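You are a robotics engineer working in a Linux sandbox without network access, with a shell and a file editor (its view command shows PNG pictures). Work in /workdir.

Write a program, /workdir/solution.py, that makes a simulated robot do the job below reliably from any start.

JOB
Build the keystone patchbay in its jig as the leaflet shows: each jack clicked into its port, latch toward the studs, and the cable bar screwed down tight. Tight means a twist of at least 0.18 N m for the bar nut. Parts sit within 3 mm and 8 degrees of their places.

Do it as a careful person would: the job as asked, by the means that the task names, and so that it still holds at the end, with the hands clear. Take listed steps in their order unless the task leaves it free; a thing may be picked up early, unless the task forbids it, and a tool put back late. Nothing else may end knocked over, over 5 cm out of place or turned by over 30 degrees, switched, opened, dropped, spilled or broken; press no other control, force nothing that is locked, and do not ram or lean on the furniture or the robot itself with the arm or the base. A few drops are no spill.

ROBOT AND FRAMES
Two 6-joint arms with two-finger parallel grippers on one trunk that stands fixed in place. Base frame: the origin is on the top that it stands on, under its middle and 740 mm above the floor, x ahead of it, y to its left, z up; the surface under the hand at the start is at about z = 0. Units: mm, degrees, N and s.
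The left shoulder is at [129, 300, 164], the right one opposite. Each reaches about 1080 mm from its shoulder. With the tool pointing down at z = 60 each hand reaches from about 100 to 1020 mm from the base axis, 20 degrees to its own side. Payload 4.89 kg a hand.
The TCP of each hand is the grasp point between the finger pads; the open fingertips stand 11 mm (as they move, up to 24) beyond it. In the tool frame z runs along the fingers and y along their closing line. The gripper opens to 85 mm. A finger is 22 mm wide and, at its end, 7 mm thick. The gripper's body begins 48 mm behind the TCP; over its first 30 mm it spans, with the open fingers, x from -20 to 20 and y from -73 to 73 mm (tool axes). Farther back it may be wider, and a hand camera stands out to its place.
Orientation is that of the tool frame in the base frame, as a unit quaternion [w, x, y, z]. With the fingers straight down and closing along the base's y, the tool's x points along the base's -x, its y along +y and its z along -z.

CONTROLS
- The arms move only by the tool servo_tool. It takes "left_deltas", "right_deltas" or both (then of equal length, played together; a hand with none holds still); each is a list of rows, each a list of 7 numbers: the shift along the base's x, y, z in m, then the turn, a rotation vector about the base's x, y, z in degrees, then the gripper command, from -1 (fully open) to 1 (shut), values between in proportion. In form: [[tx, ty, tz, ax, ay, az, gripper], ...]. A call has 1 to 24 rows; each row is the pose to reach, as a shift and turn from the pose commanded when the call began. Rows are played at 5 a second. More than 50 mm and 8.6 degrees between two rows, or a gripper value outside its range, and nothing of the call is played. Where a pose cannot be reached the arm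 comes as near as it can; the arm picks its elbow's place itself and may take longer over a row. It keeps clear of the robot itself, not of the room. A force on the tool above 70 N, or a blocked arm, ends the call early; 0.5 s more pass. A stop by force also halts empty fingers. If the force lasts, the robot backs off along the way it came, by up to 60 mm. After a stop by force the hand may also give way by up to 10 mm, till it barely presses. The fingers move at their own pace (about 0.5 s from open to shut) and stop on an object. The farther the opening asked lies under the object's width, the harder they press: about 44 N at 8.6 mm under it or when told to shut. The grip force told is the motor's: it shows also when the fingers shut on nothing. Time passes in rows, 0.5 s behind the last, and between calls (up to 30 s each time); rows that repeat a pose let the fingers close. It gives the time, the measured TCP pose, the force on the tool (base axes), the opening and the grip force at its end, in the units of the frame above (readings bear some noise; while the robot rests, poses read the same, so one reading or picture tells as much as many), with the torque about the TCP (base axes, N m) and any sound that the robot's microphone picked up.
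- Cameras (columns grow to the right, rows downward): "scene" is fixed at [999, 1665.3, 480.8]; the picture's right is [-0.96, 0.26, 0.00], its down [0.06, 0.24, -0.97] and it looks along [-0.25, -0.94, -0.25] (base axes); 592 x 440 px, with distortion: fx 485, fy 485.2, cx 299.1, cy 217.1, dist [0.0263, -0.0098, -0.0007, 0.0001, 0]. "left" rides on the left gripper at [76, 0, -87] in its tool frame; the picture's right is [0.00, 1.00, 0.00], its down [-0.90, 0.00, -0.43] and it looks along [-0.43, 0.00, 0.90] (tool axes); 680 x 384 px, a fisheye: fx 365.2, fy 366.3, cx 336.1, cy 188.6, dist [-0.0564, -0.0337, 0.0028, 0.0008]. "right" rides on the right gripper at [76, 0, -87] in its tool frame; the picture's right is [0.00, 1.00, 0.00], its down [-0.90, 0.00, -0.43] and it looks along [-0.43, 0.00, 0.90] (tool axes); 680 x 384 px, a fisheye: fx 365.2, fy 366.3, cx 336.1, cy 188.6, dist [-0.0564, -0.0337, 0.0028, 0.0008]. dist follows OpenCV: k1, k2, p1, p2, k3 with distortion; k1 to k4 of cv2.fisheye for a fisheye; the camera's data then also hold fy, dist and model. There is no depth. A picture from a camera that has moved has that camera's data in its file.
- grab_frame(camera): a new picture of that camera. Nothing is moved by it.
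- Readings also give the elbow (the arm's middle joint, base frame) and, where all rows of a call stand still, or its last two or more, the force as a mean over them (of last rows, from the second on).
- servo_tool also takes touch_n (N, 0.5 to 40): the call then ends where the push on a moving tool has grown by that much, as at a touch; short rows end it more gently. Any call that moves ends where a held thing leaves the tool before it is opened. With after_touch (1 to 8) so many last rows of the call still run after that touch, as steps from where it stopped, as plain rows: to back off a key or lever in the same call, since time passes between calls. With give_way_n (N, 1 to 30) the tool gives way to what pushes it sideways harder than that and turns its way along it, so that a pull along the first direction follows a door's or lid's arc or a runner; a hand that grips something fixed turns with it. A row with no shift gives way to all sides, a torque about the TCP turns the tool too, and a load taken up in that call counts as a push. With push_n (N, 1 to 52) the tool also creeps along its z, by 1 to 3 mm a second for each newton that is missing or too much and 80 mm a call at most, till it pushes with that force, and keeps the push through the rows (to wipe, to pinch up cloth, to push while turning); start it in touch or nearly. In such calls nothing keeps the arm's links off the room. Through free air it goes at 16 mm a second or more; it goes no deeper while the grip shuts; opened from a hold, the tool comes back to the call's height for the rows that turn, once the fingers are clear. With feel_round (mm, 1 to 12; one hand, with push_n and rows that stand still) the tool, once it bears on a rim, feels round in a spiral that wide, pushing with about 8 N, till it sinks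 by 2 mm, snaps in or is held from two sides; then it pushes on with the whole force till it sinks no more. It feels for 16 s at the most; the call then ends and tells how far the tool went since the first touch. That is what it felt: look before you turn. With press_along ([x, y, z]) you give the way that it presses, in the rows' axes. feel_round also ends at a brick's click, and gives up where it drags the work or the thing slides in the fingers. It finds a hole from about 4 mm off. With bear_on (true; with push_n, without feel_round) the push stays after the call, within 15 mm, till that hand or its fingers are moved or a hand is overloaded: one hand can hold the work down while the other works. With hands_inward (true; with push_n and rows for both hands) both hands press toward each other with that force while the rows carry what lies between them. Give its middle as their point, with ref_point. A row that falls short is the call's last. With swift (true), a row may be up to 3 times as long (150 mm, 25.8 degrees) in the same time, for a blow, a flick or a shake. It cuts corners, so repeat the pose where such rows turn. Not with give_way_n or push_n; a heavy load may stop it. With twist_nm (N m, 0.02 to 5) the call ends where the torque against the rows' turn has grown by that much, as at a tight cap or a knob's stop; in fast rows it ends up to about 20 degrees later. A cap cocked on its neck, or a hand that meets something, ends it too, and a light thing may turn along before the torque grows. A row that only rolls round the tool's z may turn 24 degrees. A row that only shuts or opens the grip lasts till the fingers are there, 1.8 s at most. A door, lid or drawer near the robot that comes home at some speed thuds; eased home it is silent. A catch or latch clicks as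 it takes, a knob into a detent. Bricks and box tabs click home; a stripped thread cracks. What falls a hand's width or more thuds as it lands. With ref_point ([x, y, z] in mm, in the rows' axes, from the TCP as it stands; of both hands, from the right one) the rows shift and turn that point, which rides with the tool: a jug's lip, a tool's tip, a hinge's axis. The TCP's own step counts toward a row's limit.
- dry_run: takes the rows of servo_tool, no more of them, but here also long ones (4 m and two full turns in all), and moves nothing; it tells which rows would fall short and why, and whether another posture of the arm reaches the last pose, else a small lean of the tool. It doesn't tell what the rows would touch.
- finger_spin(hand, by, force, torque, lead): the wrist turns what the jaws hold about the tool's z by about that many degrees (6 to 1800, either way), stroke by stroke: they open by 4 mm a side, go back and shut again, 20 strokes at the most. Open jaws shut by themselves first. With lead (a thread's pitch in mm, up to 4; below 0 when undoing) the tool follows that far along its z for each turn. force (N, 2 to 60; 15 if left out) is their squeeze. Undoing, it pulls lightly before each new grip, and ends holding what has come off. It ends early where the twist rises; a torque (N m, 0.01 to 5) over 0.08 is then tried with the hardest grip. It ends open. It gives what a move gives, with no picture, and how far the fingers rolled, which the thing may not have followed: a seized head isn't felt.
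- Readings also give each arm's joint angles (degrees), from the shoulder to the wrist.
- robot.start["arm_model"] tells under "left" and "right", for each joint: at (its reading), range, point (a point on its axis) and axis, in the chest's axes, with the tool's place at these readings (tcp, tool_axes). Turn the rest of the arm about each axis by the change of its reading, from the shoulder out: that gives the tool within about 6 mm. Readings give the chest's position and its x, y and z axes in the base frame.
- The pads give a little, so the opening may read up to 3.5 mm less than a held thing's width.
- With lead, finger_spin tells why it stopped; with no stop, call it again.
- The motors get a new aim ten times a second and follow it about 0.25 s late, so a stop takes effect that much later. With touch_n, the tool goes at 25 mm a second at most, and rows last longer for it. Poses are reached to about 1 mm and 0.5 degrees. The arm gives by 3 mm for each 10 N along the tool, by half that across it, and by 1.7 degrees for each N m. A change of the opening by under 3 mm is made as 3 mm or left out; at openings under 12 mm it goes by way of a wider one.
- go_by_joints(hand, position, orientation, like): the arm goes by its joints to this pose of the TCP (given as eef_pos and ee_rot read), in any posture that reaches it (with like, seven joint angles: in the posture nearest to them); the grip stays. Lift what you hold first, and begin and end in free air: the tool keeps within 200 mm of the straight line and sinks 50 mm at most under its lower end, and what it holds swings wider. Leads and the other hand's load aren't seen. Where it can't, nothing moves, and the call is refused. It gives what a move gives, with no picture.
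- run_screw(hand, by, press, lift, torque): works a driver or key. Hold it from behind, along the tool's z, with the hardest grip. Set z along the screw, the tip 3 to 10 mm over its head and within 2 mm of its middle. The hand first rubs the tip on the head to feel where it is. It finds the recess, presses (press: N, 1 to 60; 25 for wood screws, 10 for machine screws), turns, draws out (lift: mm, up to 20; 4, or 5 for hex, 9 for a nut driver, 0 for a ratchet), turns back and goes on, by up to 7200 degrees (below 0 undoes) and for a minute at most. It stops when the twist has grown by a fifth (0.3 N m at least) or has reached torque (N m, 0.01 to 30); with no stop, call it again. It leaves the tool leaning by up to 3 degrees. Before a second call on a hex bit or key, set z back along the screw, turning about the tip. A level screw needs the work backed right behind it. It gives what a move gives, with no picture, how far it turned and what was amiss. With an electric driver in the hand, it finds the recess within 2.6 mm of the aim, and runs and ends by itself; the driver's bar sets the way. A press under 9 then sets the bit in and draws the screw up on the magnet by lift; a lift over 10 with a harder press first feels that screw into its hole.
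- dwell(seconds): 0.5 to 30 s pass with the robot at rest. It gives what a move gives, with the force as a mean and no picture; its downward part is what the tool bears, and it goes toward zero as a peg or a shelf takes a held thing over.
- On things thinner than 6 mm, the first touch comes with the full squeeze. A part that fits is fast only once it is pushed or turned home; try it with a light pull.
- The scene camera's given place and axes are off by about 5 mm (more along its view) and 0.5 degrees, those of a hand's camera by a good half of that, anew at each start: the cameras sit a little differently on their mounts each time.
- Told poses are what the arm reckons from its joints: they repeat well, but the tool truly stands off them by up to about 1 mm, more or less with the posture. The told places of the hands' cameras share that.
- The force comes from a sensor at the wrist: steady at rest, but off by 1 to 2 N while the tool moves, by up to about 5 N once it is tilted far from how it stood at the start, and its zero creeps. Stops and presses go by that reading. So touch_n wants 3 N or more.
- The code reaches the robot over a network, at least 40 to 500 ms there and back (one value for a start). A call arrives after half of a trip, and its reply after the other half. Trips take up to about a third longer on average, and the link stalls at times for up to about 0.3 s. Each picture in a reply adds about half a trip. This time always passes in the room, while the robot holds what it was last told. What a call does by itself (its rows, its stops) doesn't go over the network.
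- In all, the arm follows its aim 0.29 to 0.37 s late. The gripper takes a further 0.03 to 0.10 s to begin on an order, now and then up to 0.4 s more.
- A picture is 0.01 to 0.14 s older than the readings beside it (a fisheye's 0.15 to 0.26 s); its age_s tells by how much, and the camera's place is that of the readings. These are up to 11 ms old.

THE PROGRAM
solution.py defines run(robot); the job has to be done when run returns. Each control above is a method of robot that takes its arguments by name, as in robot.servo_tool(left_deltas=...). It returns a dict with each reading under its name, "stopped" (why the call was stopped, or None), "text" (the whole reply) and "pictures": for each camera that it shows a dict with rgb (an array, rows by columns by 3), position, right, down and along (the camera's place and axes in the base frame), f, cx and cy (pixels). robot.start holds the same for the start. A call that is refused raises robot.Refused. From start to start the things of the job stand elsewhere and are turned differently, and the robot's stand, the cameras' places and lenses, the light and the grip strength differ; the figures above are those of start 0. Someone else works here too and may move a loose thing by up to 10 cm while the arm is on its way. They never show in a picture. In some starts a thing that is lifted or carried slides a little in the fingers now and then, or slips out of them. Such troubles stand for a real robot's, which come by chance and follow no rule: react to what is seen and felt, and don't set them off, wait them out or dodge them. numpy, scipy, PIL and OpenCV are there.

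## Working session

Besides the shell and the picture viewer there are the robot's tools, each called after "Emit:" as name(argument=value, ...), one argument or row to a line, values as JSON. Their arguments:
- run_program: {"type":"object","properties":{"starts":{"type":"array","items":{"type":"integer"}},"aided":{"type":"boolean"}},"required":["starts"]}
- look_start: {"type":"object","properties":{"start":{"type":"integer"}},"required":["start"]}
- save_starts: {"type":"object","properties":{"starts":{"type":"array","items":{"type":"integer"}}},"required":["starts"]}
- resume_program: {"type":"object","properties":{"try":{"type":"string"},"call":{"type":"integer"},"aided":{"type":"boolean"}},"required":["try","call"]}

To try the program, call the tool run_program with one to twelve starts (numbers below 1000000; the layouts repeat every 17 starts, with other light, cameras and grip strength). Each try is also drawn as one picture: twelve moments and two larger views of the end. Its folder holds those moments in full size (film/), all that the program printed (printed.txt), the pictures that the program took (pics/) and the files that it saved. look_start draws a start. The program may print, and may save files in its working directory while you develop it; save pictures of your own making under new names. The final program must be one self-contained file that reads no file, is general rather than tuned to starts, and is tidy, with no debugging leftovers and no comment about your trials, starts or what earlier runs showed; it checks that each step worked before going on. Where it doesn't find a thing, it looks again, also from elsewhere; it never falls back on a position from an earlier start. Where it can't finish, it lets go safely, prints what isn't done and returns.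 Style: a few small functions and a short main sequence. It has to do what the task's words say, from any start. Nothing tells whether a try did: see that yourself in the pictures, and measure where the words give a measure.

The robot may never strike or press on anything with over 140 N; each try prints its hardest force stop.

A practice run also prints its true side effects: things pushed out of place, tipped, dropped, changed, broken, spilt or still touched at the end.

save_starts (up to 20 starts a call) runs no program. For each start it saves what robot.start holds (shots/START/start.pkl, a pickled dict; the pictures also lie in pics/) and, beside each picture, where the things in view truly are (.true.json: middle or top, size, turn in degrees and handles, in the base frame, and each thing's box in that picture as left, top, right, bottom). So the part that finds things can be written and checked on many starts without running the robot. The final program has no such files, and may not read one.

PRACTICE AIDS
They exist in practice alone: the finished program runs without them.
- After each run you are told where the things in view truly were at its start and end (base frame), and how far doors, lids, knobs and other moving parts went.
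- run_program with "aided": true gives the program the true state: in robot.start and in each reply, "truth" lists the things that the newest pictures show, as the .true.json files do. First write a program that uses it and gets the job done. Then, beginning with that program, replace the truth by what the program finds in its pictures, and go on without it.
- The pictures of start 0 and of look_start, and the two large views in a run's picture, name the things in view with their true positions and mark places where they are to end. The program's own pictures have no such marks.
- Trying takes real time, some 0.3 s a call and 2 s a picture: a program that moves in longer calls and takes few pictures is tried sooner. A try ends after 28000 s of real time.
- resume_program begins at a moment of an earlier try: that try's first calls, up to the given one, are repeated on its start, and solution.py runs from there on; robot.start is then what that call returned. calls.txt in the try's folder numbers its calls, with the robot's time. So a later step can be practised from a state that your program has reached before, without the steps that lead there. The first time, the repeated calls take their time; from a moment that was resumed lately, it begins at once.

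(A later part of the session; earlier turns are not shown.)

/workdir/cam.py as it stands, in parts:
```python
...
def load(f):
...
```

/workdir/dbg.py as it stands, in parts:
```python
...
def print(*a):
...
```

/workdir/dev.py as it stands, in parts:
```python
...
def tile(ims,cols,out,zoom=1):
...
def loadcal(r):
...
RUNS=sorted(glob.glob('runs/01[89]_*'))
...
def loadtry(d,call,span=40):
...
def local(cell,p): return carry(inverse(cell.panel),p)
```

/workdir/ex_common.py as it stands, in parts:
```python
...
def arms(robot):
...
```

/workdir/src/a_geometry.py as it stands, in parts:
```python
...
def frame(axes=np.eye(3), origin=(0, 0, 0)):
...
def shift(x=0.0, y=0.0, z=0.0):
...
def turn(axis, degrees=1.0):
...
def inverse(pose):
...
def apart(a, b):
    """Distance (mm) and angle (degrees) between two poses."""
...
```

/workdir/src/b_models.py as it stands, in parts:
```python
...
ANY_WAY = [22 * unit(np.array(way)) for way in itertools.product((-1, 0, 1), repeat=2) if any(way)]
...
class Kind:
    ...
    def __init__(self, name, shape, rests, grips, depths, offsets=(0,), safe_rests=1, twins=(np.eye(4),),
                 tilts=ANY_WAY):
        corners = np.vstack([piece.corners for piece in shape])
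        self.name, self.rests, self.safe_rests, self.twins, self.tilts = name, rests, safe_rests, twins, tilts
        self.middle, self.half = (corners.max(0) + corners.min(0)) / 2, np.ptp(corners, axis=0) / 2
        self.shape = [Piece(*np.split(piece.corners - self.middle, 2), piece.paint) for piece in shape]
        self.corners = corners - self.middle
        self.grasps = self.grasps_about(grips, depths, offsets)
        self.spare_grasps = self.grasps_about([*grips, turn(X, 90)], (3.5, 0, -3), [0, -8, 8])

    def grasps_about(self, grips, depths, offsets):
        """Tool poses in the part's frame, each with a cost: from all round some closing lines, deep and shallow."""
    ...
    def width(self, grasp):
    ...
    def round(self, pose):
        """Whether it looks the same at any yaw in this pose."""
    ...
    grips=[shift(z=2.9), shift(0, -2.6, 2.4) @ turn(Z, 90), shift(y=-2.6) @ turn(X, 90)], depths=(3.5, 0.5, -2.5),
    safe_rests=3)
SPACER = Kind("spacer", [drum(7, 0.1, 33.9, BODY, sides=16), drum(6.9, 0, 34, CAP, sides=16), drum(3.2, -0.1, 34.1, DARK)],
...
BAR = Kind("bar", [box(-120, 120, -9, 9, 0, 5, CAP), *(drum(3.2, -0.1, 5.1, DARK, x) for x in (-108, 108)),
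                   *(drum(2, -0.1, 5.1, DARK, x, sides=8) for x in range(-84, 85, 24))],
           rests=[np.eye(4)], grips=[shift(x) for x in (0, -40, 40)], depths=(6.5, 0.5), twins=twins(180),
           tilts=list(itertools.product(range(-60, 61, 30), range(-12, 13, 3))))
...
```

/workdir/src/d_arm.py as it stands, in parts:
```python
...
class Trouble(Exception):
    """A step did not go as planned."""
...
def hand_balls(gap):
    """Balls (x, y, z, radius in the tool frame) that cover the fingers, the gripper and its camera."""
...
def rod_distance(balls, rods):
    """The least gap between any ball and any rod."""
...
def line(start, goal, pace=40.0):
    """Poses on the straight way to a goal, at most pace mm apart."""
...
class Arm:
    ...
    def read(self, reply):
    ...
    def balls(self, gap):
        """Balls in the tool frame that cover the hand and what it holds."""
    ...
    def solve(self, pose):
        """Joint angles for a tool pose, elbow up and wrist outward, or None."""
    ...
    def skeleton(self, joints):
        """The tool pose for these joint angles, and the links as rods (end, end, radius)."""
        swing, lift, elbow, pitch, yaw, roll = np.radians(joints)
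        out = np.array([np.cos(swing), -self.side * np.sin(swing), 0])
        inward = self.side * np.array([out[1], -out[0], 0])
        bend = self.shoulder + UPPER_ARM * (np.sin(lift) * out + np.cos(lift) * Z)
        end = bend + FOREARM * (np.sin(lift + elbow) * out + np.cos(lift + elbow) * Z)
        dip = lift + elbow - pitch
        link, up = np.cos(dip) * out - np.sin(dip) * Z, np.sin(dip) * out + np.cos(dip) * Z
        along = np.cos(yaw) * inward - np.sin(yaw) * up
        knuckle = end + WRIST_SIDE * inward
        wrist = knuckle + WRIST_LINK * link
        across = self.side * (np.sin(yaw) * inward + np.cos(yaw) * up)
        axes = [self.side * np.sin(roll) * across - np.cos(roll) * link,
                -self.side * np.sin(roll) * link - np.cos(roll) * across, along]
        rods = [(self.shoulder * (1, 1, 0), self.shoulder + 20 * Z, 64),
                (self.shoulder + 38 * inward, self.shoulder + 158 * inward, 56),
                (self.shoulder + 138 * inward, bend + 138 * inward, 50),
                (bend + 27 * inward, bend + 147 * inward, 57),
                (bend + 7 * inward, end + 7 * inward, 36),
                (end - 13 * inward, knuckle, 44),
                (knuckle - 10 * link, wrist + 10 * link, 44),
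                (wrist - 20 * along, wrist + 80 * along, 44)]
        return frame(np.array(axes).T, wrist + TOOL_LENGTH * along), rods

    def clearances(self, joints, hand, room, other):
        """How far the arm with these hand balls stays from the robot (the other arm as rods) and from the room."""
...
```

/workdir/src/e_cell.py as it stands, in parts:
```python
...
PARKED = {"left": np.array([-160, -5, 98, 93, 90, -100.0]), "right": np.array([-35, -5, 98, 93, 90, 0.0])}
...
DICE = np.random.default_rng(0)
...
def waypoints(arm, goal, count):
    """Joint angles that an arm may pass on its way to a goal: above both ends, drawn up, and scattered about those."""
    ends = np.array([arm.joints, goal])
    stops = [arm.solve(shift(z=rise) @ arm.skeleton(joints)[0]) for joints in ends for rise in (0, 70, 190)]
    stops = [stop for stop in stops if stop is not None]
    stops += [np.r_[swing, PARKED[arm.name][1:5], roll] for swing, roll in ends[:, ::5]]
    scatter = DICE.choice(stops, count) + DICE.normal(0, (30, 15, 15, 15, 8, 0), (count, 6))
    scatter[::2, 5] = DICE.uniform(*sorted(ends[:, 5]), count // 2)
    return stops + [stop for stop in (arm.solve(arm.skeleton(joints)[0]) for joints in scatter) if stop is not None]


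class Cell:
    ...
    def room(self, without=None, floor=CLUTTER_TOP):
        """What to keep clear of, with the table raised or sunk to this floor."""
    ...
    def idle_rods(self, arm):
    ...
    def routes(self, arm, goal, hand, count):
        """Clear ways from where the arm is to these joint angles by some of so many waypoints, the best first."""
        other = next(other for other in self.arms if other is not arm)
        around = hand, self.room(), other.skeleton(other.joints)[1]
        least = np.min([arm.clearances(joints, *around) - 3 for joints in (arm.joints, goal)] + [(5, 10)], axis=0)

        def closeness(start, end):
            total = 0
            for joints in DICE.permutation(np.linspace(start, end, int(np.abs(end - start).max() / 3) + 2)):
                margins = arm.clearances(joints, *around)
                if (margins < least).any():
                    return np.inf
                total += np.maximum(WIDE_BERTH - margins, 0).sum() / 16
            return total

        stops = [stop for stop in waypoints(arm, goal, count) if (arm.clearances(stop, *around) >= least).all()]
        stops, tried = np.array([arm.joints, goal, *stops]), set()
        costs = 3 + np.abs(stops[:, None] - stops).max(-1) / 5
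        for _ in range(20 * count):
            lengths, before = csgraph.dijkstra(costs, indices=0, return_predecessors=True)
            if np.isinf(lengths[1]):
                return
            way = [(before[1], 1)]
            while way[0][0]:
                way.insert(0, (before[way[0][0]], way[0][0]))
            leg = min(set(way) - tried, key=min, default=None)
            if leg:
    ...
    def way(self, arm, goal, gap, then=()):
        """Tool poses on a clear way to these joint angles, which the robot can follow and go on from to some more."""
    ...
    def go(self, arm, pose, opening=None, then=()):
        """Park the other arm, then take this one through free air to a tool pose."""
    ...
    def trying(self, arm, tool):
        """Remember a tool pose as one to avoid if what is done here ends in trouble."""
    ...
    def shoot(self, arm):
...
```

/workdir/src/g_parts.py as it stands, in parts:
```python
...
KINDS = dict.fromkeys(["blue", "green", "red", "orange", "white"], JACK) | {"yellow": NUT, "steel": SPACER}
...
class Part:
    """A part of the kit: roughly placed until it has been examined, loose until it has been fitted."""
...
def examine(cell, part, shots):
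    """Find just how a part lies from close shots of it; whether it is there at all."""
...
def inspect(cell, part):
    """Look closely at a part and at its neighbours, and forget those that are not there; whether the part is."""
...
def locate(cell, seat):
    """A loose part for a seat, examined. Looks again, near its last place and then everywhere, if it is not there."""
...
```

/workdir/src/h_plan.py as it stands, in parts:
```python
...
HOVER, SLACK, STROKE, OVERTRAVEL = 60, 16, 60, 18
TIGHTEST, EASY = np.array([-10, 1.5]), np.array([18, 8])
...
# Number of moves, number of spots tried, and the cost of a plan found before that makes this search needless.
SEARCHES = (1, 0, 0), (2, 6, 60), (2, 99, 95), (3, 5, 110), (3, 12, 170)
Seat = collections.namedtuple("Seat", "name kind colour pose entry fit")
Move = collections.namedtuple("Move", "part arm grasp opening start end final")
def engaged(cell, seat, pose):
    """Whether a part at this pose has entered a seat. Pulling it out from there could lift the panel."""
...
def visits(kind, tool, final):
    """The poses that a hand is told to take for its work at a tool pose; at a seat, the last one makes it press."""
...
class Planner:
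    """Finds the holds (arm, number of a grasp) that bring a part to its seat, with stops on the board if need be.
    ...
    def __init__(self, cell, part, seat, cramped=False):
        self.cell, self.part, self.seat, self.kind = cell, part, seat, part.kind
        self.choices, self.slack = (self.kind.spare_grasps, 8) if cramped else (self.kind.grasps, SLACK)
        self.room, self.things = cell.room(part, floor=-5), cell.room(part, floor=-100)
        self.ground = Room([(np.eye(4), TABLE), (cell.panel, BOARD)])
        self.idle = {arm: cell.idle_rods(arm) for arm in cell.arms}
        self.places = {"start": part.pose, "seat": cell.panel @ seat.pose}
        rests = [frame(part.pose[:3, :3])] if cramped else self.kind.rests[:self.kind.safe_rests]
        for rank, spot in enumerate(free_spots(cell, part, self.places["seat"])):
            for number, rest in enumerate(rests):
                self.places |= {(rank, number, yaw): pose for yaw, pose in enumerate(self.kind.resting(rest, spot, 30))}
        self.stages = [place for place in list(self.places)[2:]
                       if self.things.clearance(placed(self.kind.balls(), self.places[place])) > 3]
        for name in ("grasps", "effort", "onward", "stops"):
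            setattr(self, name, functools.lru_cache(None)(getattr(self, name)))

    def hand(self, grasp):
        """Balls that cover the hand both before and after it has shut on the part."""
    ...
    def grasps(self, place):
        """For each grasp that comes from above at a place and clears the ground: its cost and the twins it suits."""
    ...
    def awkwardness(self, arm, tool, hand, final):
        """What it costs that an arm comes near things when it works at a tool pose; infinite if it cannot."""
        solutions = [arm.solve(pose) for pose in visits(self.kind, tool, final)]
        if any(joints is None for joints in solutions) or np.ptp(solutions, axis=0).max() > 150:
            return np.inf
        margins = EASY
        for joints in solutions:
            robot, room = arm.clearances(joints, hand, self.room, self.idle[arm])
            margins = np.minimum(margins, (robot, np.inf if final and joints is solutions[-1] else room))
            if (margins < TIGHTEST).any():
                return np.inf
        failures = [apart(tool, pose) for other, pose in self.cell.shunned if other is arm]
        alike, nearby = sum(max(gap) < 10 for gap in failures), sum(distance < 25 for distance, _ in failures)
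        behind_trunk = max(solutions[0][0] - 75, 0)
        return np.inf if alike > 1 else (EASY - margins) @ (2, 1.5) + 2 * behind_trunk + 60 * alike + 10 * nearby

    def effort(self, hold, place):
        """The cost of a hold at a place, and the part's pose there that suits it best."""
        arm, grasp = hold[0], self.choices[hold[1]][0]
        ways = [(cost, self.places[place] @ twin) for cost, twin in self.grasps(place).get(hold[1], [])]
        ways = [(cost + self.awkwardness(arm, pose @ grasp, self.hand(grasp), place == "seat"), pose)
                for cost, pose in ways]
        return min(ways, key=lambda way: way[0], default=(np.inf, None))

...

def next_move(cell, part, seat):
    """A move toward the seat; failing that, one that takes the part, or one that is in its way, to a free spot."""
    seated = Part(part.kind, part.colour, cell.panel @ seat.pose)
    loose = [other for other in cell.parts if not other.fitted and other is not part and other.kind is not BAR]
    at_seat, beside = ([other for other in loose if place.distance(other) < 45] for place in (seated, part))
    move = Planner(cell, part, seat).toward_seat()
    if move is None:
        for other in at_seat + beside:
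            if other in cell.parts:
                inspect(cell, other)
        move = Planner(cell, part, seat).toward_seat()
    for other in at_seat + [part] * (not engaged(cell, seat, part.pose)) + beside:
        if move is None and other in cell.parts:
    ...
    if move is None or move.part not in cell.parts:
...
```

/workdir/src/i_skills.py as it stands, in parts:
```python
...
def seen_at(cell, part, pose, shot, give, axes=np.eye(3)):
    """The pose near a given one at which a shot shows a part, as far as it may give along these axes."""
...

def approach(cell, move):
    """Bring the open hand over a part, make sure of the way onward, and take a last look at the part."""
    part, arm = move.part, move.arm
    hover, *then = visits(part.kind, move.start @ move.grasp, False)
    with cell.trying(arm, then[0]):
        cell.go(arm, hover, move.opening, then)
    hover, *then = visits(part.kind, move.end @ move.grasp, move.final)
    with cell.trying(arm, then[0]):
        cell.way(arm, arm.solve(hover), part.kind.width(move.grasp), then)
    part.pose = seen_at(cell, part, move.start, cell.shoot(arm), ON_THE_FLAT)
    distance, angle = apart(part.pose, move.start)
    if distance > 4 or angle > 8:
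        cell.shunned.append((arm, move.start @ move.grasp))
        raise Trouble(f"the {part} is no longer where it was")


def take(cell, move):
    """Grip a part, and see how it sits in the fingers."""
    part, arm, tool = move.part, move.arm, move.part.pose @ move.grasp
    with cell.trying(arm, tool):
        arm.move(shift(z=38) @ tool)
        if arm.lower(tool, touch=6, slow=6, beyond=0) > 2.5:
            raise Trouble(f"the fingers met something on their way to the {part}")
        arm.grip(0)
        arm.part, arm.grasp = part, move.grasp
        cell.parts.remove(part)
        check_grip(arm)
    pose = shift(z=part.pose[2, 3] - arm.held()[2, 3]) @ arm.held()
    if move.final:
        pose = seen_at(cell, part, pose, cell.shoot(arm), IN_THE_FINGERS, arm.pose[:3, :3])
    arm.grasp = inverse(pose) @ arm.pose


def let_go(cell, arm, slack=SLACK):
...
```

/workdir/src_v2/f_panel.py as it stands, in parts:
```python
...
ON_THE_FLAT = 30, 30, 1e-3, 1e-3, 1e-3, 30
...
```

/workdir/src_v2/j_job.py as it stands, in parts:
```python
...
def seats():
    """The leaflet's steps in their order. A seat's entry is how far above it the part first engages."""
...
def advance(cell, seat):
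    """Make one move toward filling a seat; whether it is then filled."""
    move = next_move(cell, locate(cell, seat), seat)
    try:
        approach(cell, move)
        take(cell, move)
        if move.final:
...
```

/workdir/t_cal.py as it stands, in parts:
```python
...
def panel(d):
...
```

View /workdir/v/a.png

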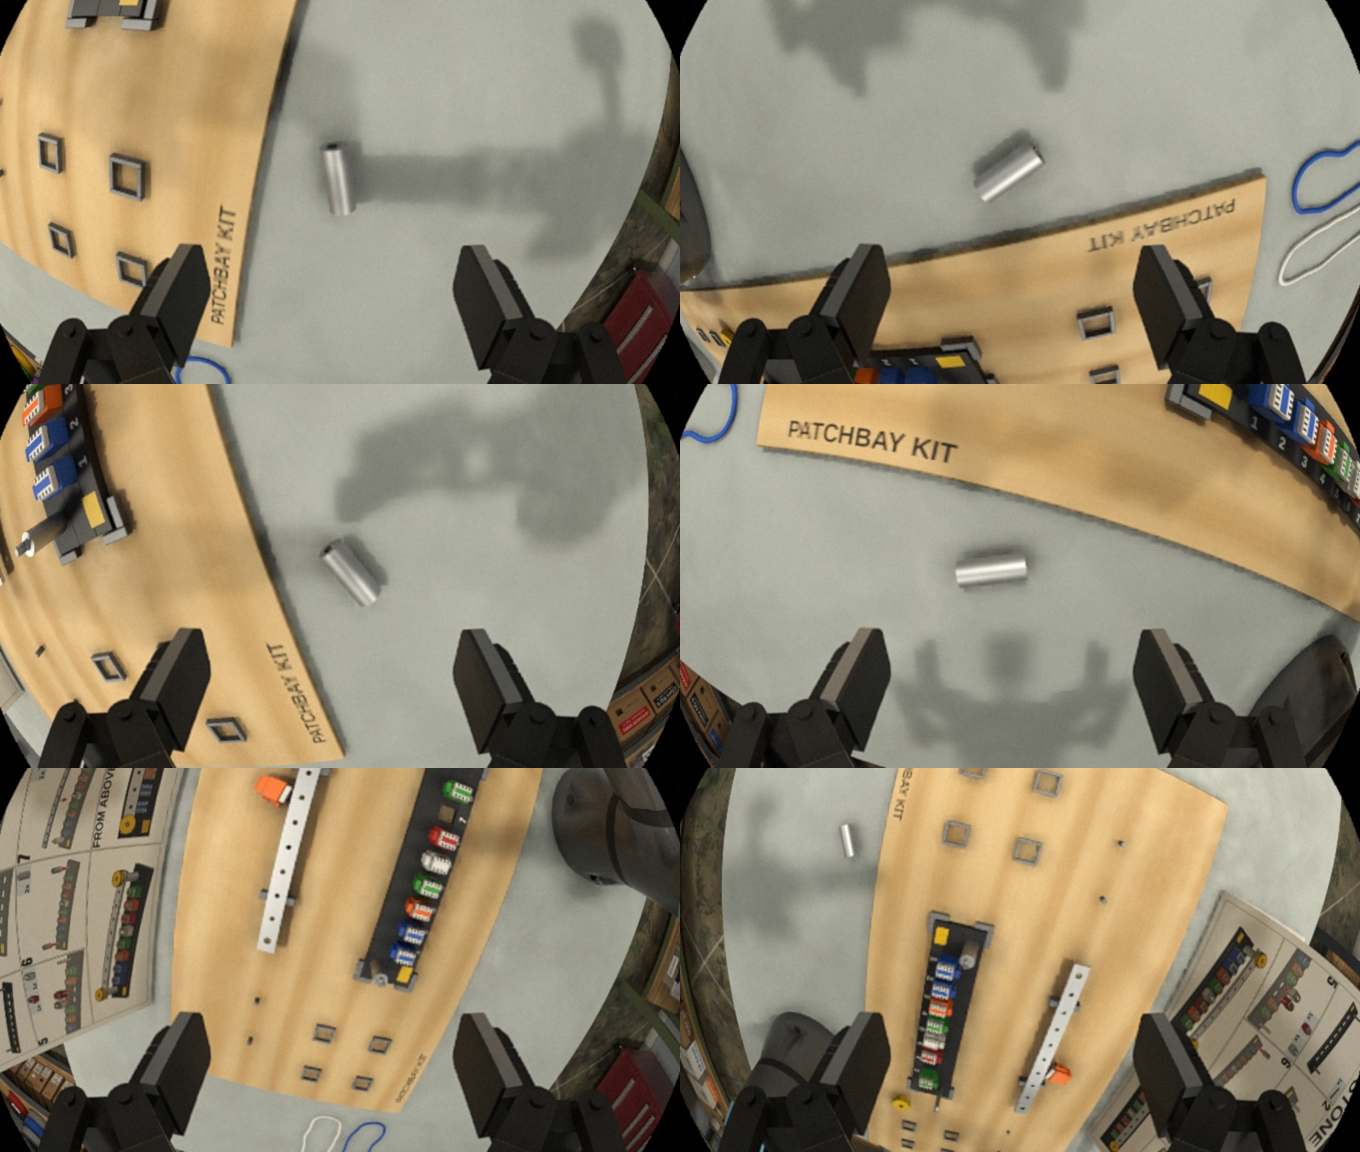

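```bash
cd /workdir; python3 - <<'E'
import pickle
s=pickle.load(open('shots/0/start.pkl','rb'))
for n in ('left','right'): print(n,s['arm_model'][n]['range'])
E
grep -h "left the tool" runs/02[5-9]*/log.txt runs/030*/log.txt | grep servo_ | awk '{print $1,$2,$6}' | tr '\n' ';'
cat > s2.py <<'E'
from dev import *
cell,S=loadtry('runs/030_start25',400,span=60)
for k in sorted(S): print(k,S[k].arm.name,[(n,j.round()) for n,j in S[k].v['joints']],local(cell,S[k].tool[:3,3]))
cell,S=loadtry('runs/030_start25',268,span=10)
for k in sorted(S): print(k,S[k].arm.name,[(n,j.round()) for n,j in S[k].v['joints']],local(cell,S[k].tool[:3,3]))
E
OMP_NUM_THREADS=1 python3 s2.py; sed -n 380,392p runs/030_start25/calls.txt | cut -c1-200
```

```text
left [[-170.0, 170.0], [-95.0, 112.0], [0.0, 0.0], [2.0, 164.0], [-66.0, 273.0], [-170.0, 170.0], [-175.0, 175.0]]
right [[-170.0, 170.0], [-95.0, 112.0], [0.0, 0.0], [2.0, 164.0], [-66.0, 273.0], [-170.0, 170.0], [-175.0, 175.0]]
230 439 139.3;129 323 106.6;658 1281 134.6;89 217 60.4;136 259 160.5;613 1160 156.9;86 212 185.5;445 1082 244.2;249 540 237.5;274 595 256.0;387 800 458.8;601 1206 260.1;119 238 122.4;815 1632 366.8;843 1688 95.4;344 left [('left', array([ -29.,  -28.,  147.,  119.,   90., -163.])), ('right', array([-35.,  -5.,  98.,  93.,  90.,  -0.]))] [-60.55  -3.04 107.54]
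347 left [('left', array([  17.,  -24.,  149.,  125.,   90., -163.])), ('right', array([-35.,  -5.,  98.,  93.,  90.,  -0.]))] [141.23  81.16  87.2 ]
350 left [('left', array([ 18., -24., 148., 125.,  90., -43.])), ('right', array([-35.,  -5.,  98.,  93.,  90.,  -0.]))] [141.08  83.22  87.46]
355 left [('left', array([ 46., -14., 147., 133., 120.,  90.])), ('right', array([-35.,  -5.,  98.,  93.,  90.,  -0.]))] [155.42  81.03  96.67]
368 left [('left', array([ -8., -20., 146., 125.,  90.,  52.])), ('right', array([-35.,  -5.,  98.,  93.,  90.,  -0.]))] [-0.88 71.49 94.98]
371 left [('left', array([ -8., -20., 145., 125.,  90., -68.])), ('right', array([-35.,  -5.,  98.,  93.,  90.,  -0.]))] [ 0.08 72.94 94.27]
375 left [('left', array([ -8., -22., 144., 122.,  90.,  22.])), ('right', array([-35.,  -5.,  98.,  93.,  90.,  -0.]))] [ -0.84  71.28 106.95]
379 left [('left', array([ -8., -12., 150., 138.,  90.,  23.])), ('right', array([-35.,  -5.,  98.,  93.,  90.,  -0.]))] [-0.68 71.3  46.65]
384 left [('left', array([ -27.,  -32.,  148.,  117.,   90., -162.])), ('right', array([-35.,  -5.,  98.,  93.,  90.,  -0.]))] [-35.63  -2.66 107.13]
392 left [('left', array([-62.,   0., 131., 131.,  90., -32.])), ('right', array([-35.,  -5.,  98.,  93.,  90.,  -0.]))] [-281.8  -184.54   89.03]
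395 left [('left', array([ -62.,   -0.,  131.,  131.,   90., -152.])), ('right', array([-35.,  -5.,  98.,  93.,  90.,  -0.]))] [-279.96 -183.6    89.19]
398 left [('left', array([ -67.,   -3.,  104.,  101.,   90., -157.])), ('right', array([-35.,  -5.,  98.,  93.,  90.,  -0.]))] [-342.55 -245.06  273.5 ]
401 left [('left', array([-70., -26., 120.,  95.,  90., -40.])), ('right', array([-35.,  -5.,  98.,  93.,  90.,  -0.]))] [-196.32 -207.57  274.83]
404 left [('left', array([ -4.,   8., 121., 129.,  90.,  -4.])), ('right', array([-35.,  -5.,  98.,  93.,  90.,  -0.]))] [-123.3   207.17   95.09]
407 left [('left', array([  -4.,    8.,  121.,  129.,   90., -124.])), ('right', array([-35.,  -5.,  98.,  93.,  90.,  -0.]))] [-121.65  207.03   94.59]
411 left [('left', array([-18.,   1., 142., 163.,  66., -49.])), ('right', array([-35.,  -5.,  98.,  93.,  90.,  -0.]))] [-123.7   189.76   96.86]
425 left [('left', array([ -8., -21., 144., 123.,  90.,  51.])), ('right', array([-35.,  -5.,  98.,  93.,  90.,  -0.]))] [ -1.61  71.83 103.83]
428 left [('left', array([ -8., -21., 144., 123.,  90., -68.])), ('right', array([-35.,  -5.,  98.,  93.,  90.,  -0.]))] [ -1.04  72.88 103.42]
432 left [('left', array([ -8., -22., 144., 122.,  90.,  39.])), ('right', array([-35.,  -5.,  98.,  93.,  90.,  -0.]))] [  0.59  70.07 107.09]
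436 left [('left', array([ -8., -12., 150., 138.,  90.,  39.])), ('right', array([-35.,  -5.,  98.,  93.,  90.,  -0.]))] [ 0.67 69.49 47.1 ]
441 left [('left', array([ -27.,  -32.,  148.,  116.,   90., -162.])), ('right', array([-35.,  -5.,  98.,  93.,  90.,  -0.]))] [-36.11  -3.45 107.89]
448 left [('left', array([ -27.,  -32.,  148.,  116.,   90., -162.])), ('right', array([-35.,  -5.,  98.,  93.,  90.,  -0.]))] [-36.54  -3.04 106.84]
451 left [('left', array([ 70., -29., 122.,  93.,  90.,  70.])), ('right', array([-35.,  -5.,  98.,  93.,  90.,  -0.]))] [380.85  -1.66 272.51]
455 left [('left', array([  42.,  -24.,  120.,   96.,   90., -137.])), ('right', array([-35.,  -5.,  98.,  93.,  90.,  -0.]))] [258.69 122.3  271.92]
458 left [('left', array([  18.,  -57.,  137.,  104.,   98., -163.])), ('right', array([-35.,  -5.,  98.,  93.,  90.,  -0.]))] [130.75  39.02 285.32]
260 left [('left', array([ -42.,  -24.,  147.,  123.,   90., -102.])), ('right', array([-35.,  -5.,  98.,  93.,  90.,  -0.]))] [-110.33  -53.     96.11]
263 left [('left', array([-42., -24., 147., 123.,  90.,  18.])), ('right', array([-35.,  -5.,  98.,  93.,  90.,  -0.]))] [-112.32  -53.63   96.36]
268 left [('left', array([ -43.,  -26.,  146.,  121.,   90., -163.])), ('right', array([-35.,  -5.,  98.,  93.,  90.,  -0.]))] [-111.37  -54.34  105.46]
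380 783.3 s servo_tool
381 783.8 s dry_run
382 789.2 s servo_tool
383 792.8 s servo_tool
384 792.8 s grab_frame
385 794.8 s servo_tool
386 795.3 s dry_run
387 799.6 s servo_tool
388 801.2 s servo_tool
389 802.8 s servo_tool
390 803.0 s dry_run
391 806.4 s servo_tool
392 806.5 s grab_frame
```

```bash
cd /workdir; cp -r src src_v3; python3 - <<'E'
import re
def sub(f,a,b,n=1):
    s=open(f).read(); assert s.count(a)==n,(f,a,s.count(a)); open(f,'w').write(s.replace(a,b))
# base of the arm
sub('src/d_arm.py','self.shoulder + 20 * Z, 64),','self.shoulder + 12 * Z, 73),')
# routing
sub('src/e_cell.py','''    """Joint angles that an arm may pass on its way to a goal: above both ends, drawn up, and scattered about those."""
    ends = np.array([arm.joints, goal])
    stops = [arm.solve(shift(z=rise) @ arm.skeleton(joints)[0]) for joints in ends for rise in (0, 70, 190)]
    stops = [stop for stop in stops if stop is not None]
    stops += [np.r_[swing, PARKED[arm.name][1:5], roll] for swing, roll in ends[:, ::5]]
    scatter = DICE.choice(stops, count) + DICE.normal(0, (30, 15, 15, 15, 8, 0), (count, 6))
    scatter[::2, 5] = DICE.uniform(*sorted(ends[:, 5]), count // 2)
    return stops + [stop for stop in (arm.solve(arm.skeleton(joints)[0]) for joints in scatter) if stop is not None]
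''','''    """Joint angles to pass on the way to a goal: above both ends, drawn up, scattered about those, and near the line."""
    def solved(poses):
        return [joints for joints in map(arm.solve, poses) if joints is not None]

    ends = np.array([arm.joints, goal])
    start, end = (arm.skeleton(joints)[0] for joints in ends)
    stops = solved(shift(z=rise) @ pose for pose in (start, end) for rise in (0, 25, 70, 190))
    stops += [np.r_[swing, PARKED[arm.name][1:5], roll] for swing, roll in ends[:, ::5]]
    scatter = DICE.choice(stops, count) + DICE.normal(0, (30, 15, 15, 15, 8, 0), (count, 6))
    scatter[::2, 5] = DICE.uniform(*sorted(ends[:, 5]), count // 2)
    poses = [arm.skeleton(joints)[0] for joints in scatter]
    for along, lean, roll in np.clip(DICE.uniform(-0.3, 1.3, (count * bool(arm.part), 3)), 0, 1):
        axes = arm.skeleton(ends[0] + (ends[1] - ends[0]) * np.r_[[lean] * 5, roll])[0][:3, :3]
        poses.append(frame(axes, (start + along * (end - start))[:3, 3] + DICE.normal((0, 0, 15), (50, 50, 15))))
    return stops + solved(poses)
''')
sub('src/e_cell.py','''        """Clear ways from where the arm is to these joint angles by some of so many waypoints, the best first."""
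''','''        """Clear ways to these joint angles by some of so many waypoints, the best first. A part is kept low."""
''')
sub('src/e_cell.py','''        costs = 3 + np.abs(stops[:, None] - stops).max(-1) / 5
''','''        points = np.array([arm.skeleton(stop)[0][:3, 3] for stop in stops]) * (1, 1, 2) * bool(arm.part)
        costs = 3 + np.abs(stops[:, None] - stops).max(-1) / 5 + np.linalg.norm(points[:, None] - points, axis=-1) / 4
''')
# planner
sub('src/h_plan.py','''("grasps", "effort", "onward", "stops")''','''("grasps", "stances", "leg", "onward", "stops")''')
s=open('src/h_plan.py').read()
a=s.index('    def effort(self, hold, place):'); b=s.index('def next_move')
s=s[:a]+'''    def stances(self, hold, place):
        """Cost, roll of the wrist and pose of the part for each way to have a hold at a place."""
        arm, grasp, found = hold[0], self.choices[hold[1]][0], []
        for cost, twin in self.grasps(place).get(hold[1], []):
            pose = self.places[place] @ twin
            cost += self.awkwardness(arm, pose @ grasp, self.hand(grasp), place == "seat")
            if cost < np.inf:
                found.append((cost, arm.solve(pose @ grasp)[5], pose))
        return found

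    def leg(self, hold, start, end):
        """The cost of a move with a hold to a place from another, or from anywhere, and the part's poses at both."""
        legs = [(cost + end_cost + abs(roll - end_roll) / 10, pose, end_pose)
                for end_cost, end_roll, end_pose in self.stances(hold, end)
                for cost, roll, pose in (self.stances(hold, start) if start else [(0, end_roll, None)])]
        return min(legs, key=lambda leg: leg[0], default=(np.inf, None, None))

    def onward(self, hold, start, moves, spots):
        """The cost of getting to the seat in so many moves, the first with this hold, and where that one ends."""
        if moves == 1:
            return self.leg(hold, start, "seat")[0], "seat"
        best, at_start = (np.inf, None), self.leg(hold, None, start)[0] if start else 0
        for cost, place, then in self.stops(moves - 1, spots):
            cost += 12 * (then[0] is not hold[0])
            at_end = min((own for own, _ in self.grasps(place).get(hold[1], [])), default=np.inf)
            if cost + at_start + at_end < best[0] - 2 and cost + self.leg(hold, start, place)[0] < best[0]:
                best = cost + self.leg(hold, start, place)[0], place
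        return best

    def stops(self, moves, spots):
        """Cost, place and hold for each way to the seat in so many moves from one of the best spots."""
        found = []
        for place in (place for place in self.stages if place[0] < spots):
            for hold in itertools.product(self.cell.arms, self.grasps(place)):
                cost, end = self.onward(hold, None, moves, spots)
                if cost < np.inf and self.stances(hold, place):
                    cost += self.leg(hold, place, end)[0] - self.leg(hold, None, end)[0]
                    found.append((cost + place[0] / 2, place, hold))
        return sorted(found, key=lambda way: way[0])

    def holds(self):
        """The holds that can be taken where the part lies, the best first."""
        holds = itertools.product(self.cell.arms, self.grasps("start"))
        return sorted((hold for hold in holds if self.stances(hold, "start")),
                      key=lambda hold: self.leg(hold, None, "start")[0])

    def move(self, hold, place):
        grasp, ends = self.choices[hold[1]][0], self.leg(hold, "start", place)[1:]
        return Move(self.part, hold[0], grasp, self.kind.width(grasp) + self.slack, *ends, place == "seat")

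    def toward_seat(self):
        """The first move of the best way to the seat, or None."""
        inside, best = engaged(self.cell, self.seat, self.part.pose), (np.inf, None)
        for moves, spots, enough in SEARCHES[:1] if inside else SEARCHES[0 if self.part.flat else 1:]:
            if best[0] < enough:
                break
            for hold in self.holds():
                cost, place = self.onward(hold, "start", moves, spots)
                cost += 20 * moves + 6 * self.cell.arms.index(hold[0])
                if cost < best[0]:
                    best = cost, self.move(hold, place)
        return best[1]

    def into_the_open(self):
        """The best move to a free spot that is not where the part lies already, or None."""
        stages = [place for place in self.stages if apart(self.places[place], self.part.pose)[0] > 20][:70]
        ways = [(self.leg(hold, "start", place)[0] + place[0], hold, place)
                for hold in self.holds()[:25] for place in stages]
        cost, hold, place = min(ways, key=lambda way: way[0], default=(np.inf, None, None))
        return self.move(hold, place) if cost < np.inf else None


'''+s[b:]
s=s.replace('SEARCHES = (1, 0, 0), (2, 6, 60), (2, 99, 95), (3, 5, 110), (3, 12, 170)','SEARCHES = (1, 0, 0), (2, 6, 68), (2, 99, 105), (3, 5, 125), (3, 12, 185)')
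open('src/h_plan.py','w').write(s)
E
cat > t_plan.py <<'E'
from dev import *
import sys
R={**pickle.load(open('res0.pkl','rb')),**pickle.load(open('res1.pkl','rb'))}
for r in RUNS[int(sys.argv[1])::2]:
    cell,P,T,S=loadcal(r); out=[]; tt=[]; hs=[]; rt=[]
    for (rr,i),v in R.items():
        if rr==r:
            p=Part(KINDS[v[0]],v[0],v[1],1); p.examined=True; p.flat=v[6]; cell.parts.append(p)
    b=Part(BAR,'white',cell.panel@shift(0,130,22.5)); b.examined=b.flat=True; cell.parts.append(b)
    for seat in seats():
        ps=[p for p in cell.parts if p.kind is seat.kind and p.colour==seat.colour and not p.fitted]
        if not ps: continue
        p=min(ps,key=lambda p:apart(p.pose,cell.panel@seat.pose)[0]); txt=''
        for k in range(5):
            t0=time.time()
            m=Planner(cell,p,seat).toward_seat()
            if m is None: txt+='FAIL'; break
            tt.append(time.time()-t0); cell.arms.sort(key=lambda a:a is not m.arm); A=m.arm
            lean=lambda P:round(np.degrees(np.arccos(min(1,-(P@m.grasp)[2,2]))))
            mg=min(m.arm.clearances(m.arm.solve(shift(z=dz)@P@m.grasp),hand_balls(40),cell.room(),cell.idle_rods(m.arm))[0] for P,dz in ((m.start,0),(m.end,-18*m.final)))
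            txt+=m.arm.name[0].upper()+(f'({mg:.0f})' if mg<10 else '')+('' if m.final else f'{lean(m.start)}/{lean(m.end)}')
            a,e=(shift(z=HOVER)@P@m.grasp for P in (m.start,m.end)); A.joints=A.solve(a); cell.arms[1].joints=PARKED[cell.arms[1].name]; A.part,A.grasp=p,m.grasp; cell.parts.remove(p); t0=time.time()
            path=next((q for count in (50,150,400) for q in cell.routes(A,A.solve(e),A.balls(p.kind.width(m.grasp)),count)),None); rt.append(time.time()-t0)
            if path is None: txt+='NOROUTE'
            else:
                pts=np.array([A.skeleton(q)[0][:3,3] for q in path]); h=pts[:,2].max()-max(a[2,3],e[2,3]); side=max(rod_distance(np.array([[*q[:2],0,0]]),[(a[:3,3]*(1,1,0),e[:3,3]*(1,1,0)+1e-3,0)]) for q in pts)
                hs.append((h,side,abs(A.joints[5]-A.solve(e)[5]))); txt+=f'^{h:.0f}>{side:.0f}'*int(h>60 or side>90)
            cell.parts.append(p); A.part=None
            p.pose=m.end; p.flat=True
            if m.final: p.fitted=True; break
        out.append(txt)
    print(r[-2:],' '.join(out),'| t',round(sum(tt)),round(max(tt)),'route t',round(sum(rt)),'h,side,roll mean',np.mean(hs,0).round(),'max',np.max(hs,0).round(),flush=True)
E
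cat tp0.txt tp1.txt; export OMP_NUM_THREADS=1; (timeout 560 python3 t_plan.py 0 > tp0n.txt 2>&1 & timeout 560 python3 t_plan.py 1 > tp1n.txt 2>&1; wait); cat tp0n.txt tp1n.txt
```

```text
tool vs fk [1.11 0.55 1.23 0.17 0.13 0.15]
17 L30/60L L0/0L30/60L R30/60R L30/60R R0/0R45/45R R30/60R L18/15L30/60R L0/0L30/60R L R15/15R R L R15/15R t 69 11
18 L30/60L L0/0L30/60L L0/0L30/60R R15/15R45/45R R45/45R L30/60R R45/45R L L0/0R R L L(7) t 46 10
20 L30/60L L0/0L30/60L L30/30L30/60L R30/60R R0/0R45/45R L30/60R R45/45R L(14)30/60R L L0/0R R L t 58 15
23 L30/60L L30/60L R45/45R L30/60R R15/15R45/45R R30/60R R15/15R45/45R L30/60R L L0/0R R L R t 45 11
25 L30/30L30/60L L15/15L30/60L L30/60L R45/45R R45/45R L30/60R L30/60R L0/0L30/60R L R(9) R R0/0L R t 54 12
28 L30/60L L26/15L30/60L R(15)0/0R45/45R L30/60R L30/60R R30/60R L45/45R R(10)30/60R L L0/0R R L15/15L R t 46 13
30 R45/45R R0/0R45/45R L30/60R R45/45R30/60R R30/60R L30/60R L30/60R L30/60R L R15/15R R R R t 44 13
21 L30/60L L(13)0/0R30/60R R0/0R30/60R R30/60R R0/0R30/60R R0/0R30/60R L49/60R R15/15R30/60R L R R R R t 64 11
19 L15/15L30/60L L0/0L30/60L L30/60L R30/60R R45/45R R20/30R30/60R L30/60R L30/60R L L0/0R R L t 45 11
22 L0/0L30/60L L0/0L30/60R L30/60R R0/0R30/60R L(15)45/45R R23/60R L30/60R L30/60R L R15/15R R R R15/15R t 63 11
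24 L30/60L R0/0L30/60R L30/60R R30/60R R(-0)30/30R30/60R R15/15R30/60R R0/0R30/60R L30/60R L L0/0R R L R t 65 12
27 L45/45L R0/0R45/45R L30/60R R30/30R45/45R R30/60R R30/30R45/45R R45/45R R R30/30R R R t 45 11
29 L0/0L30/60L L30/30L30/60L L30/60L R15/15R30/60R R0/0R45/45R L45/45R L30/60R L30/60R L L0/0R R L R t 63 13
31 L30/60L L30/60R L30/60R R0/0R30/60R R30/60R R30/60R L30/60R L30/60R R R R L R(11) t 27 10
17 L30/60L L0/0L45/45L R30/60L L45/45R R0/0R45/45R R30/60R L19/30L30/60R L0/0L30/60R L R15/15R R L R15/15R | t 91 14 route t 7 h,side,roll mean [12. 17. 42.] max [ 53.  53. 168.]
18 L45/45L L0/0L30/60R R0/0R45/45R R15/15R45/45R R45/45R L45/45R R45/45R L L0/0R R L L(5) | t 62 14 route t 6 h,side,roll mean [14. 18. 40.] max [ 38.  68. 153.]
20 L45/45L L0/0L45/45L L30/30L45/45L R30/60R R0/0R45/45R L30/60R R45/45R L(8)30/60R L L0/0R R L | t 61 14 route t 6 h,side,roll mean [13. 16. 35.] max [ 37.  50. 168.]
23 L45/45L L45/45L R45/45R L30/60R R15/15R45/45R L30/60R R15/15R45/45R L45/45R L L0/0R R L R | t 49 13 route t 6 h,side,roll mean [14. 19. 40.] max [ 39.  65. 174.]
25 L30/30L45/45L L15/15L45/45L R30/60R R45/45R R45/45R L30/60R L30/60R L0/0L45/45R L R(9) R L30/30L R | t 67 14 route t 8 h,side,roll mean [11. 11. 54.] max [ 31.  32. 182.]
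28 L30/60L L15/30L45/45L R15/15R45/45R L30/60R L30/60R R45/45R L45/45R R(10)30/60R L L0/0R R R0/0L R | t 48 11 route t 8 h,side,roll mean [16. 16. 55.] max [ 42.  53. 171.]
30 R45/45R R0/0R45/45R L30/60R L45/45R45/45R R30/60R L45/45R L30/60R L30/60R L R15/15R R R R | t 45 12 route t 6 h,side,roll mean [13. 14. 50.] max [ 40.  61. 180.]
21 L45/45R R15/15R30/60R R0/0R45/45R R45/45R R15/15R30/60R R0/0R45/45R L49/60R R15/15R30/60R L R R R R | t 86 15 route t 9 h,side,roll mean [13. 15. 52.] max [ 33.  65. 196.]
19 L15/15L45/45L L0/0L45/45L L45/45R R45/45R R45/45R R20/30R45/45R L45/45R L30/60R L L0/0R R L | t 64 16 route t 6 h,side,roll mean [11. 12. 35.] max [ 39.  63. 140.]
22 L0/0L45/45R L0/0L45/45R L45/45R R0/0R45/45R R(2)30/60R R23/60R L45/45R L45/45R L R15/15R R R R15/15R | t 78 14 route t 7 h,side,roll mean [11. 15. 42.] max [ 45.  86. 168.]
24 L45/45R R0/0R45/45R L30/60R R45/45R R(-9)30/30R45/45R R15/15R45/45R R0/0R45/45R L45/45R L L0/0R R L R | t 89 26 route t 7 h,side,roll mean [13. 15. 30.] max [ 36.  66. 129.]
27 L45/45R R0/0R45/45R L45/45R R30/30R45/45R R30/60R L0/0L45/45R R45/45R R R30/30R R R | t 46 11 route t 6 h,side,roll mean [10. 10. 51.] max [ 39.  28. 198.]
29 L0/0L30/60L L30/30L45/45L L30/60R R15/15R45/45R R0/0R45/45R L45/45R L30/60R L45/45R L L0/0R R L R | t 61 11 route t 6 h,side,roll mean [13. 13. 39.] max [ 39.  39. 140.]
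31 L45/45R L45/45R L45/45R R0/0R45/45R L45/45R R30/60R L45/45R L45/45R R R R L R | t 28 10 route t 5 h,side,roll mean [12. 11. 49.] max [ 39.  37. 171.]
```

```bash
cd /workdir; python3 - <<'E'
def sub(f,a,b,n=1):
    s=open(f).read(); assert s.count(a)==n,(f,a,s.count(a)); open(f,'w').write(s.replace(a,b))
sub('src/d_arm.py','self.shoulder + 12 * Z, 73),','self.shoulder + 8 * Z, 77),')
sub('src/b_models.py','''        self.spare_grasps = self.grasps_about([*grips, turn(X, 90)], (3.5, 0, -3), [0, -8, 8])
''','''        self.spare_grasps = self.grasps_about([*grips, turn(X, 90), *corner_grips], (3.5, 0, -3), [0, -8, 8, -12, 12])
''')
sub('src/b_models.py','''                 tilts=ANY_WAY):''','''                 tilts=ANY_WAY, corner_grips=()):''')
sub('src/b_models.py','''    safe_rests=3)''','''    safe_rests=3, corner_grips=[turn(axis, angle) @ grip for angle in (40, -40)
                                for axis, grip in ((X, np.eye(4)), (Y, turn(Z, 90)), (Z, np.eye(4)))])''')
sub('src/h_plan.py','''        return np.inf if alike > 1 else (EASY''','''        if alike > 1 or nearby > 4 and not (final or self.cramped):
            return np.inf
        return (EASY''')
sub('src/h_plan.py','''self.cell, self.part, self.seat, self.kind = cell, part, seat, part.kind''','''self.cell, self.part, self.seat, self.kind, self.cramped = cell, part, seat, part.kind, cramped''')
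sub('src/h_plan.py','''if not other.fitted and other is not part and other.kind is not BAR]''','''if not other.fitted and other is not part]''')
sub('src/h_plan.py','''if place.distance(other) < 45] for place''','''if place.distance(other) < 45 or other.distance(place) < 30]
                       for place''')
sub('src/h_plan.py','''            if other in cell.parts:
                inspect(cell, other)''','''            if other in cell.parts and not other.examined:
                inspect(cell, other)''')
s=open('src/i_skills.py').read()
a=s.index('def approach(cell, move):'); b=s.index('def take(')
s=s[:a]+'''def approach(cell, move):
    """Bring the open hand over a part, and make sure of the way onward."""
    part, arm = move.part, move.arm
    hover, *then = visits(part.kind, move.start @ move.grasp, False)
    with cell.trying(arm, then[0]):
        cell.go(arm, hover, move.opening, then)
    hover, *then = visits(part.kind, move.end @ move.grasp, move.final)
    with cell.trying(arm, then[0]):
        cell.way(arm, arm.solve(hover), part.kind.width(move.grasp), then)


def reach_for(cell, part, seat):
    """Get a hand ready for the best next move that the robot can carry out."""
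    for _ in range(12):
        move = next_move(cell, part, seat)
        with contextlib.suppress(Trouble):
            approach(cell, move)
            return move
    raise Trouble(f"no hand gets to the {part}")


def last_look(cell, move):
    """See from the waiting hand just where the part is now."""
    part = move.part
    part.pose = seen_at(cell, part, move.start, cell.shoot(move.arm), ON_THE_FLAT)
    distance, angle = apart(part.pose, move.start)
    if distance > 4 or angle > 8:
        cell.shunned.append((move.arm, move.start @ move.grasp))
        part.examined = False
        raise Trouble(f"the {part} is no longer where it was")


'''+s[b:]
open('src/i_skills.py','w').write(s)
sub('src/j_job.py','''    move = next_move(cell, locate(cell, seat), seat)
    try:
        approach(cell, move)
''','''    move = reach_for(cell, locate(cell, seat), seat)
    try:
        last_look(cell, move)
''')
E
cat > s3.py <<'E'
from dev import *
import sys
def probe(d,call,colour,near,seatname):
    cell,S=loadtry(d,call); seat=[s for s in seats() if seatname in s.name][0]
    part=min([p for p in cell.parts if p.colour==colour and not p.fitted],key=lambda p:np.linalg.norm(local(cell,p.pose[:3,3])[:2]-near))
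    sh=[S[k] for k in sorted(S) if k<=call][-2:]
    print(d,examine(cell,part,sh),local(cell,part.pose[:3,3]),part.flat,(inverse(cell.panel)@part.pose)[:3,2])
    bar=[p for p in cell.parts if p.kind is BAR][0]
    for ex in (False,True):
        if ex: print(' bar',examine(cell,bar,sh),local(cell,bar.pose[:3,3]),bar.flat)
        for who,cr in ((part,False),(part,True),(bar,True)):
            t0=time.time(); pl=Planner(cell,who,seat,cr); m=pl.into_the_open() if cr else pl.toward_seat()
            print('  ',ex,who,cr,len(pl.holds()),m and (m.arm.name,local(cell,m.end[:3,3]),m.grasp[:3,1],m.grasp[:3,3],(m.start@m.grasp)[2,2].round(2),m.arm.clearances(m.arm.solve(m.start@m.grasp),pl.hand(m.grasp),pl.room,pl.idle[m.arm])),round(time.time()-t0))
    return sh
sh=probe('runs/030_start24',542,'green',(96,-83),'port 4')
for a in sys.argv[1:]: sh+=probe(*eval(a))
tile([s.rgb for s in sh],2,'v/a.png')
E
grep -n -B3 "no hand can" runs/030_start25/log.txt | head -8 | cut -c1-200;  grep -n -B3 "no hand can" runs/030_start27/log.txt | head -8 | cut -c1-200
```

```text
178- 603   1209  Trouble with the orange jack in port 7: the right arm did not get through: stopped in row 6 (right hand): the held thing left the tool; the commanded pose is now the measured one.
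179- 603   1209  LOCATE the orange jack in port 7
180- 609   1217  examine orange True [ 37.2 159.5  16.2] flat | panel jack true-est [-0.6  0.6  0.9] tilt 90 est 90
181: 609   1217  Trouble with the orange jack in port 7: no hand can get hold of the orange jack.
182- 609   1217  LOCATE the orange jack in port 7
183- 615   1231  examine orange True [ 37.4 159.2  16.2] flat | panel jack true-est [-0.2  0.4  0.9] tilt 90 est 90
184: 615   1231  Trouble with the orange jack in port 7: no hand can get hold of the orange jack.
185- 615   1231  LOCATE the orange jack in port 7
336- 978   1944  spotted [('white', 0, 130, 0.0), ('yellow', 299, -93, 0.91), ('yellow', 151, 67, 0.93), ('steel', -223, -60, 0.72), ('steel', -29, 107, 0.71), ('steel', 127, -21, 0.6), ('steel', 74, 
337- 984   1954  examine steel True [-30.2 108.8  15.1] flat | spacer tube true-est [ 1.4  0.3 -1.1] tilt 90 est 90
338- 990   1962  examine steel False [-108.1   31.5   33.2] LEANING | panel jack true-est [-38.1   5.6  -9.3] tilt 0 est 0
339: 990   1962  Trouble with the spacer on stud 1: no hand can get hold of the steel spacer.
340- 990   1962  LOCATE the spacer on stud 1
341- 996   1977  examine steel True [-30.4 108.9  15.1] flat | spacer tube true-est [ 1.2  0.3 -1.1] tilt 90 est 90
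342: 996   1977  Trouble with the spacer on stud 1: no hand can get hold of the steel spacer.
343- 996   1977  LOCATE the spacer on stud 1
```

```bash
cd /workdir; OMP_NUM_THREADS=1 python3 s3.py "'runs/030_start25',609,'orange',(37,159),'port 7'" "'runs/030_start27',996,'steel',(-30,108),'stud 1'"
```

```text
runs/030_start24 True [ 96.61 -83.19  16.1 ] True [-0.77 -0.64 -0.  ]
   False green jack False 4 ('right', array([45. , 72. , 16.1]), array([-0., -1., -0.]), array([ 18.59,   0.  , -15.69]), np.float64(-0.71), array([-9.94,  3.2 ])) 20
   False green jack True 67 ('left', array([ 45. , -66. ,  16.1]), array([-0.  , -0.77, -0.64]), array([ 18.  ,  11.57, -13.79]), np.float64(-0.71), array([7.24, 8.19])) 2
   False white bar True 1824 None 5
 bar False [  0.  130.   22.6] False
   True green jack False 4 ('right', array([45. , 72. , 16.1]), array([-0., -1., -0.]), array([ 18.59,   0.  , -15.69]), np.float64(-0.71), array([-9.94,  3.2 ])) 19
   True green jack True 67 ('left', array([ 45. , -66. ,  16.1]), array([-0.  , -0.77, -0.64]), array([ 18.  ,  11.57, -13.79]), np.float64(-0.71), array([7.24, 8.19])) 2
   True white bar True 1824 None 5
runs/030_start25 True [ 37.23 159.51  16.15] True [-0.25 -0.97 -0.  ]
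   False orange jack False 0 None 0
   False orange jack True 37 ('left', array([45. , 72. , 16.1]), array([0., 1., 0.]), array([ 19.88,   0.  , -14.85]), np.float64(-0.97), array([61.47,  1.93])) 3
   False white bar True 1556 None 5
 bar True [  0.88 129.63  21.17] False
   True orange jack False 0 None 0
   True orange jack True 77 ('left', array([90. , 72. , 16.1]), array([0.  , 0.77, 0.64]), array([18.95,  5.14, -6.13]), np.float64(-1.0), array([75.25,  4.31])) 3
   True white bar True 1444 None 4
runs/030_start27 True [-30.37 108.91  15.07] True [-0.83  0.55 -0.  ]
   False steel spacer False 0 None 0
   False steel spacer True 0 None 8
   False white bar True 1796 None 5
 bar True [  0.34 130.92  21.69] False
   True steel spacer False 0 None 0
   True steel spacer True 80 ('right', array([-90.01,  72.  ,  15.07]), array([0., 1., 0.]), array([27.18,  0.  ,  8.  ]), np.float64(-0.87), array([50.13,  2.82])) 17
   True white bar True 1760 None 5
```

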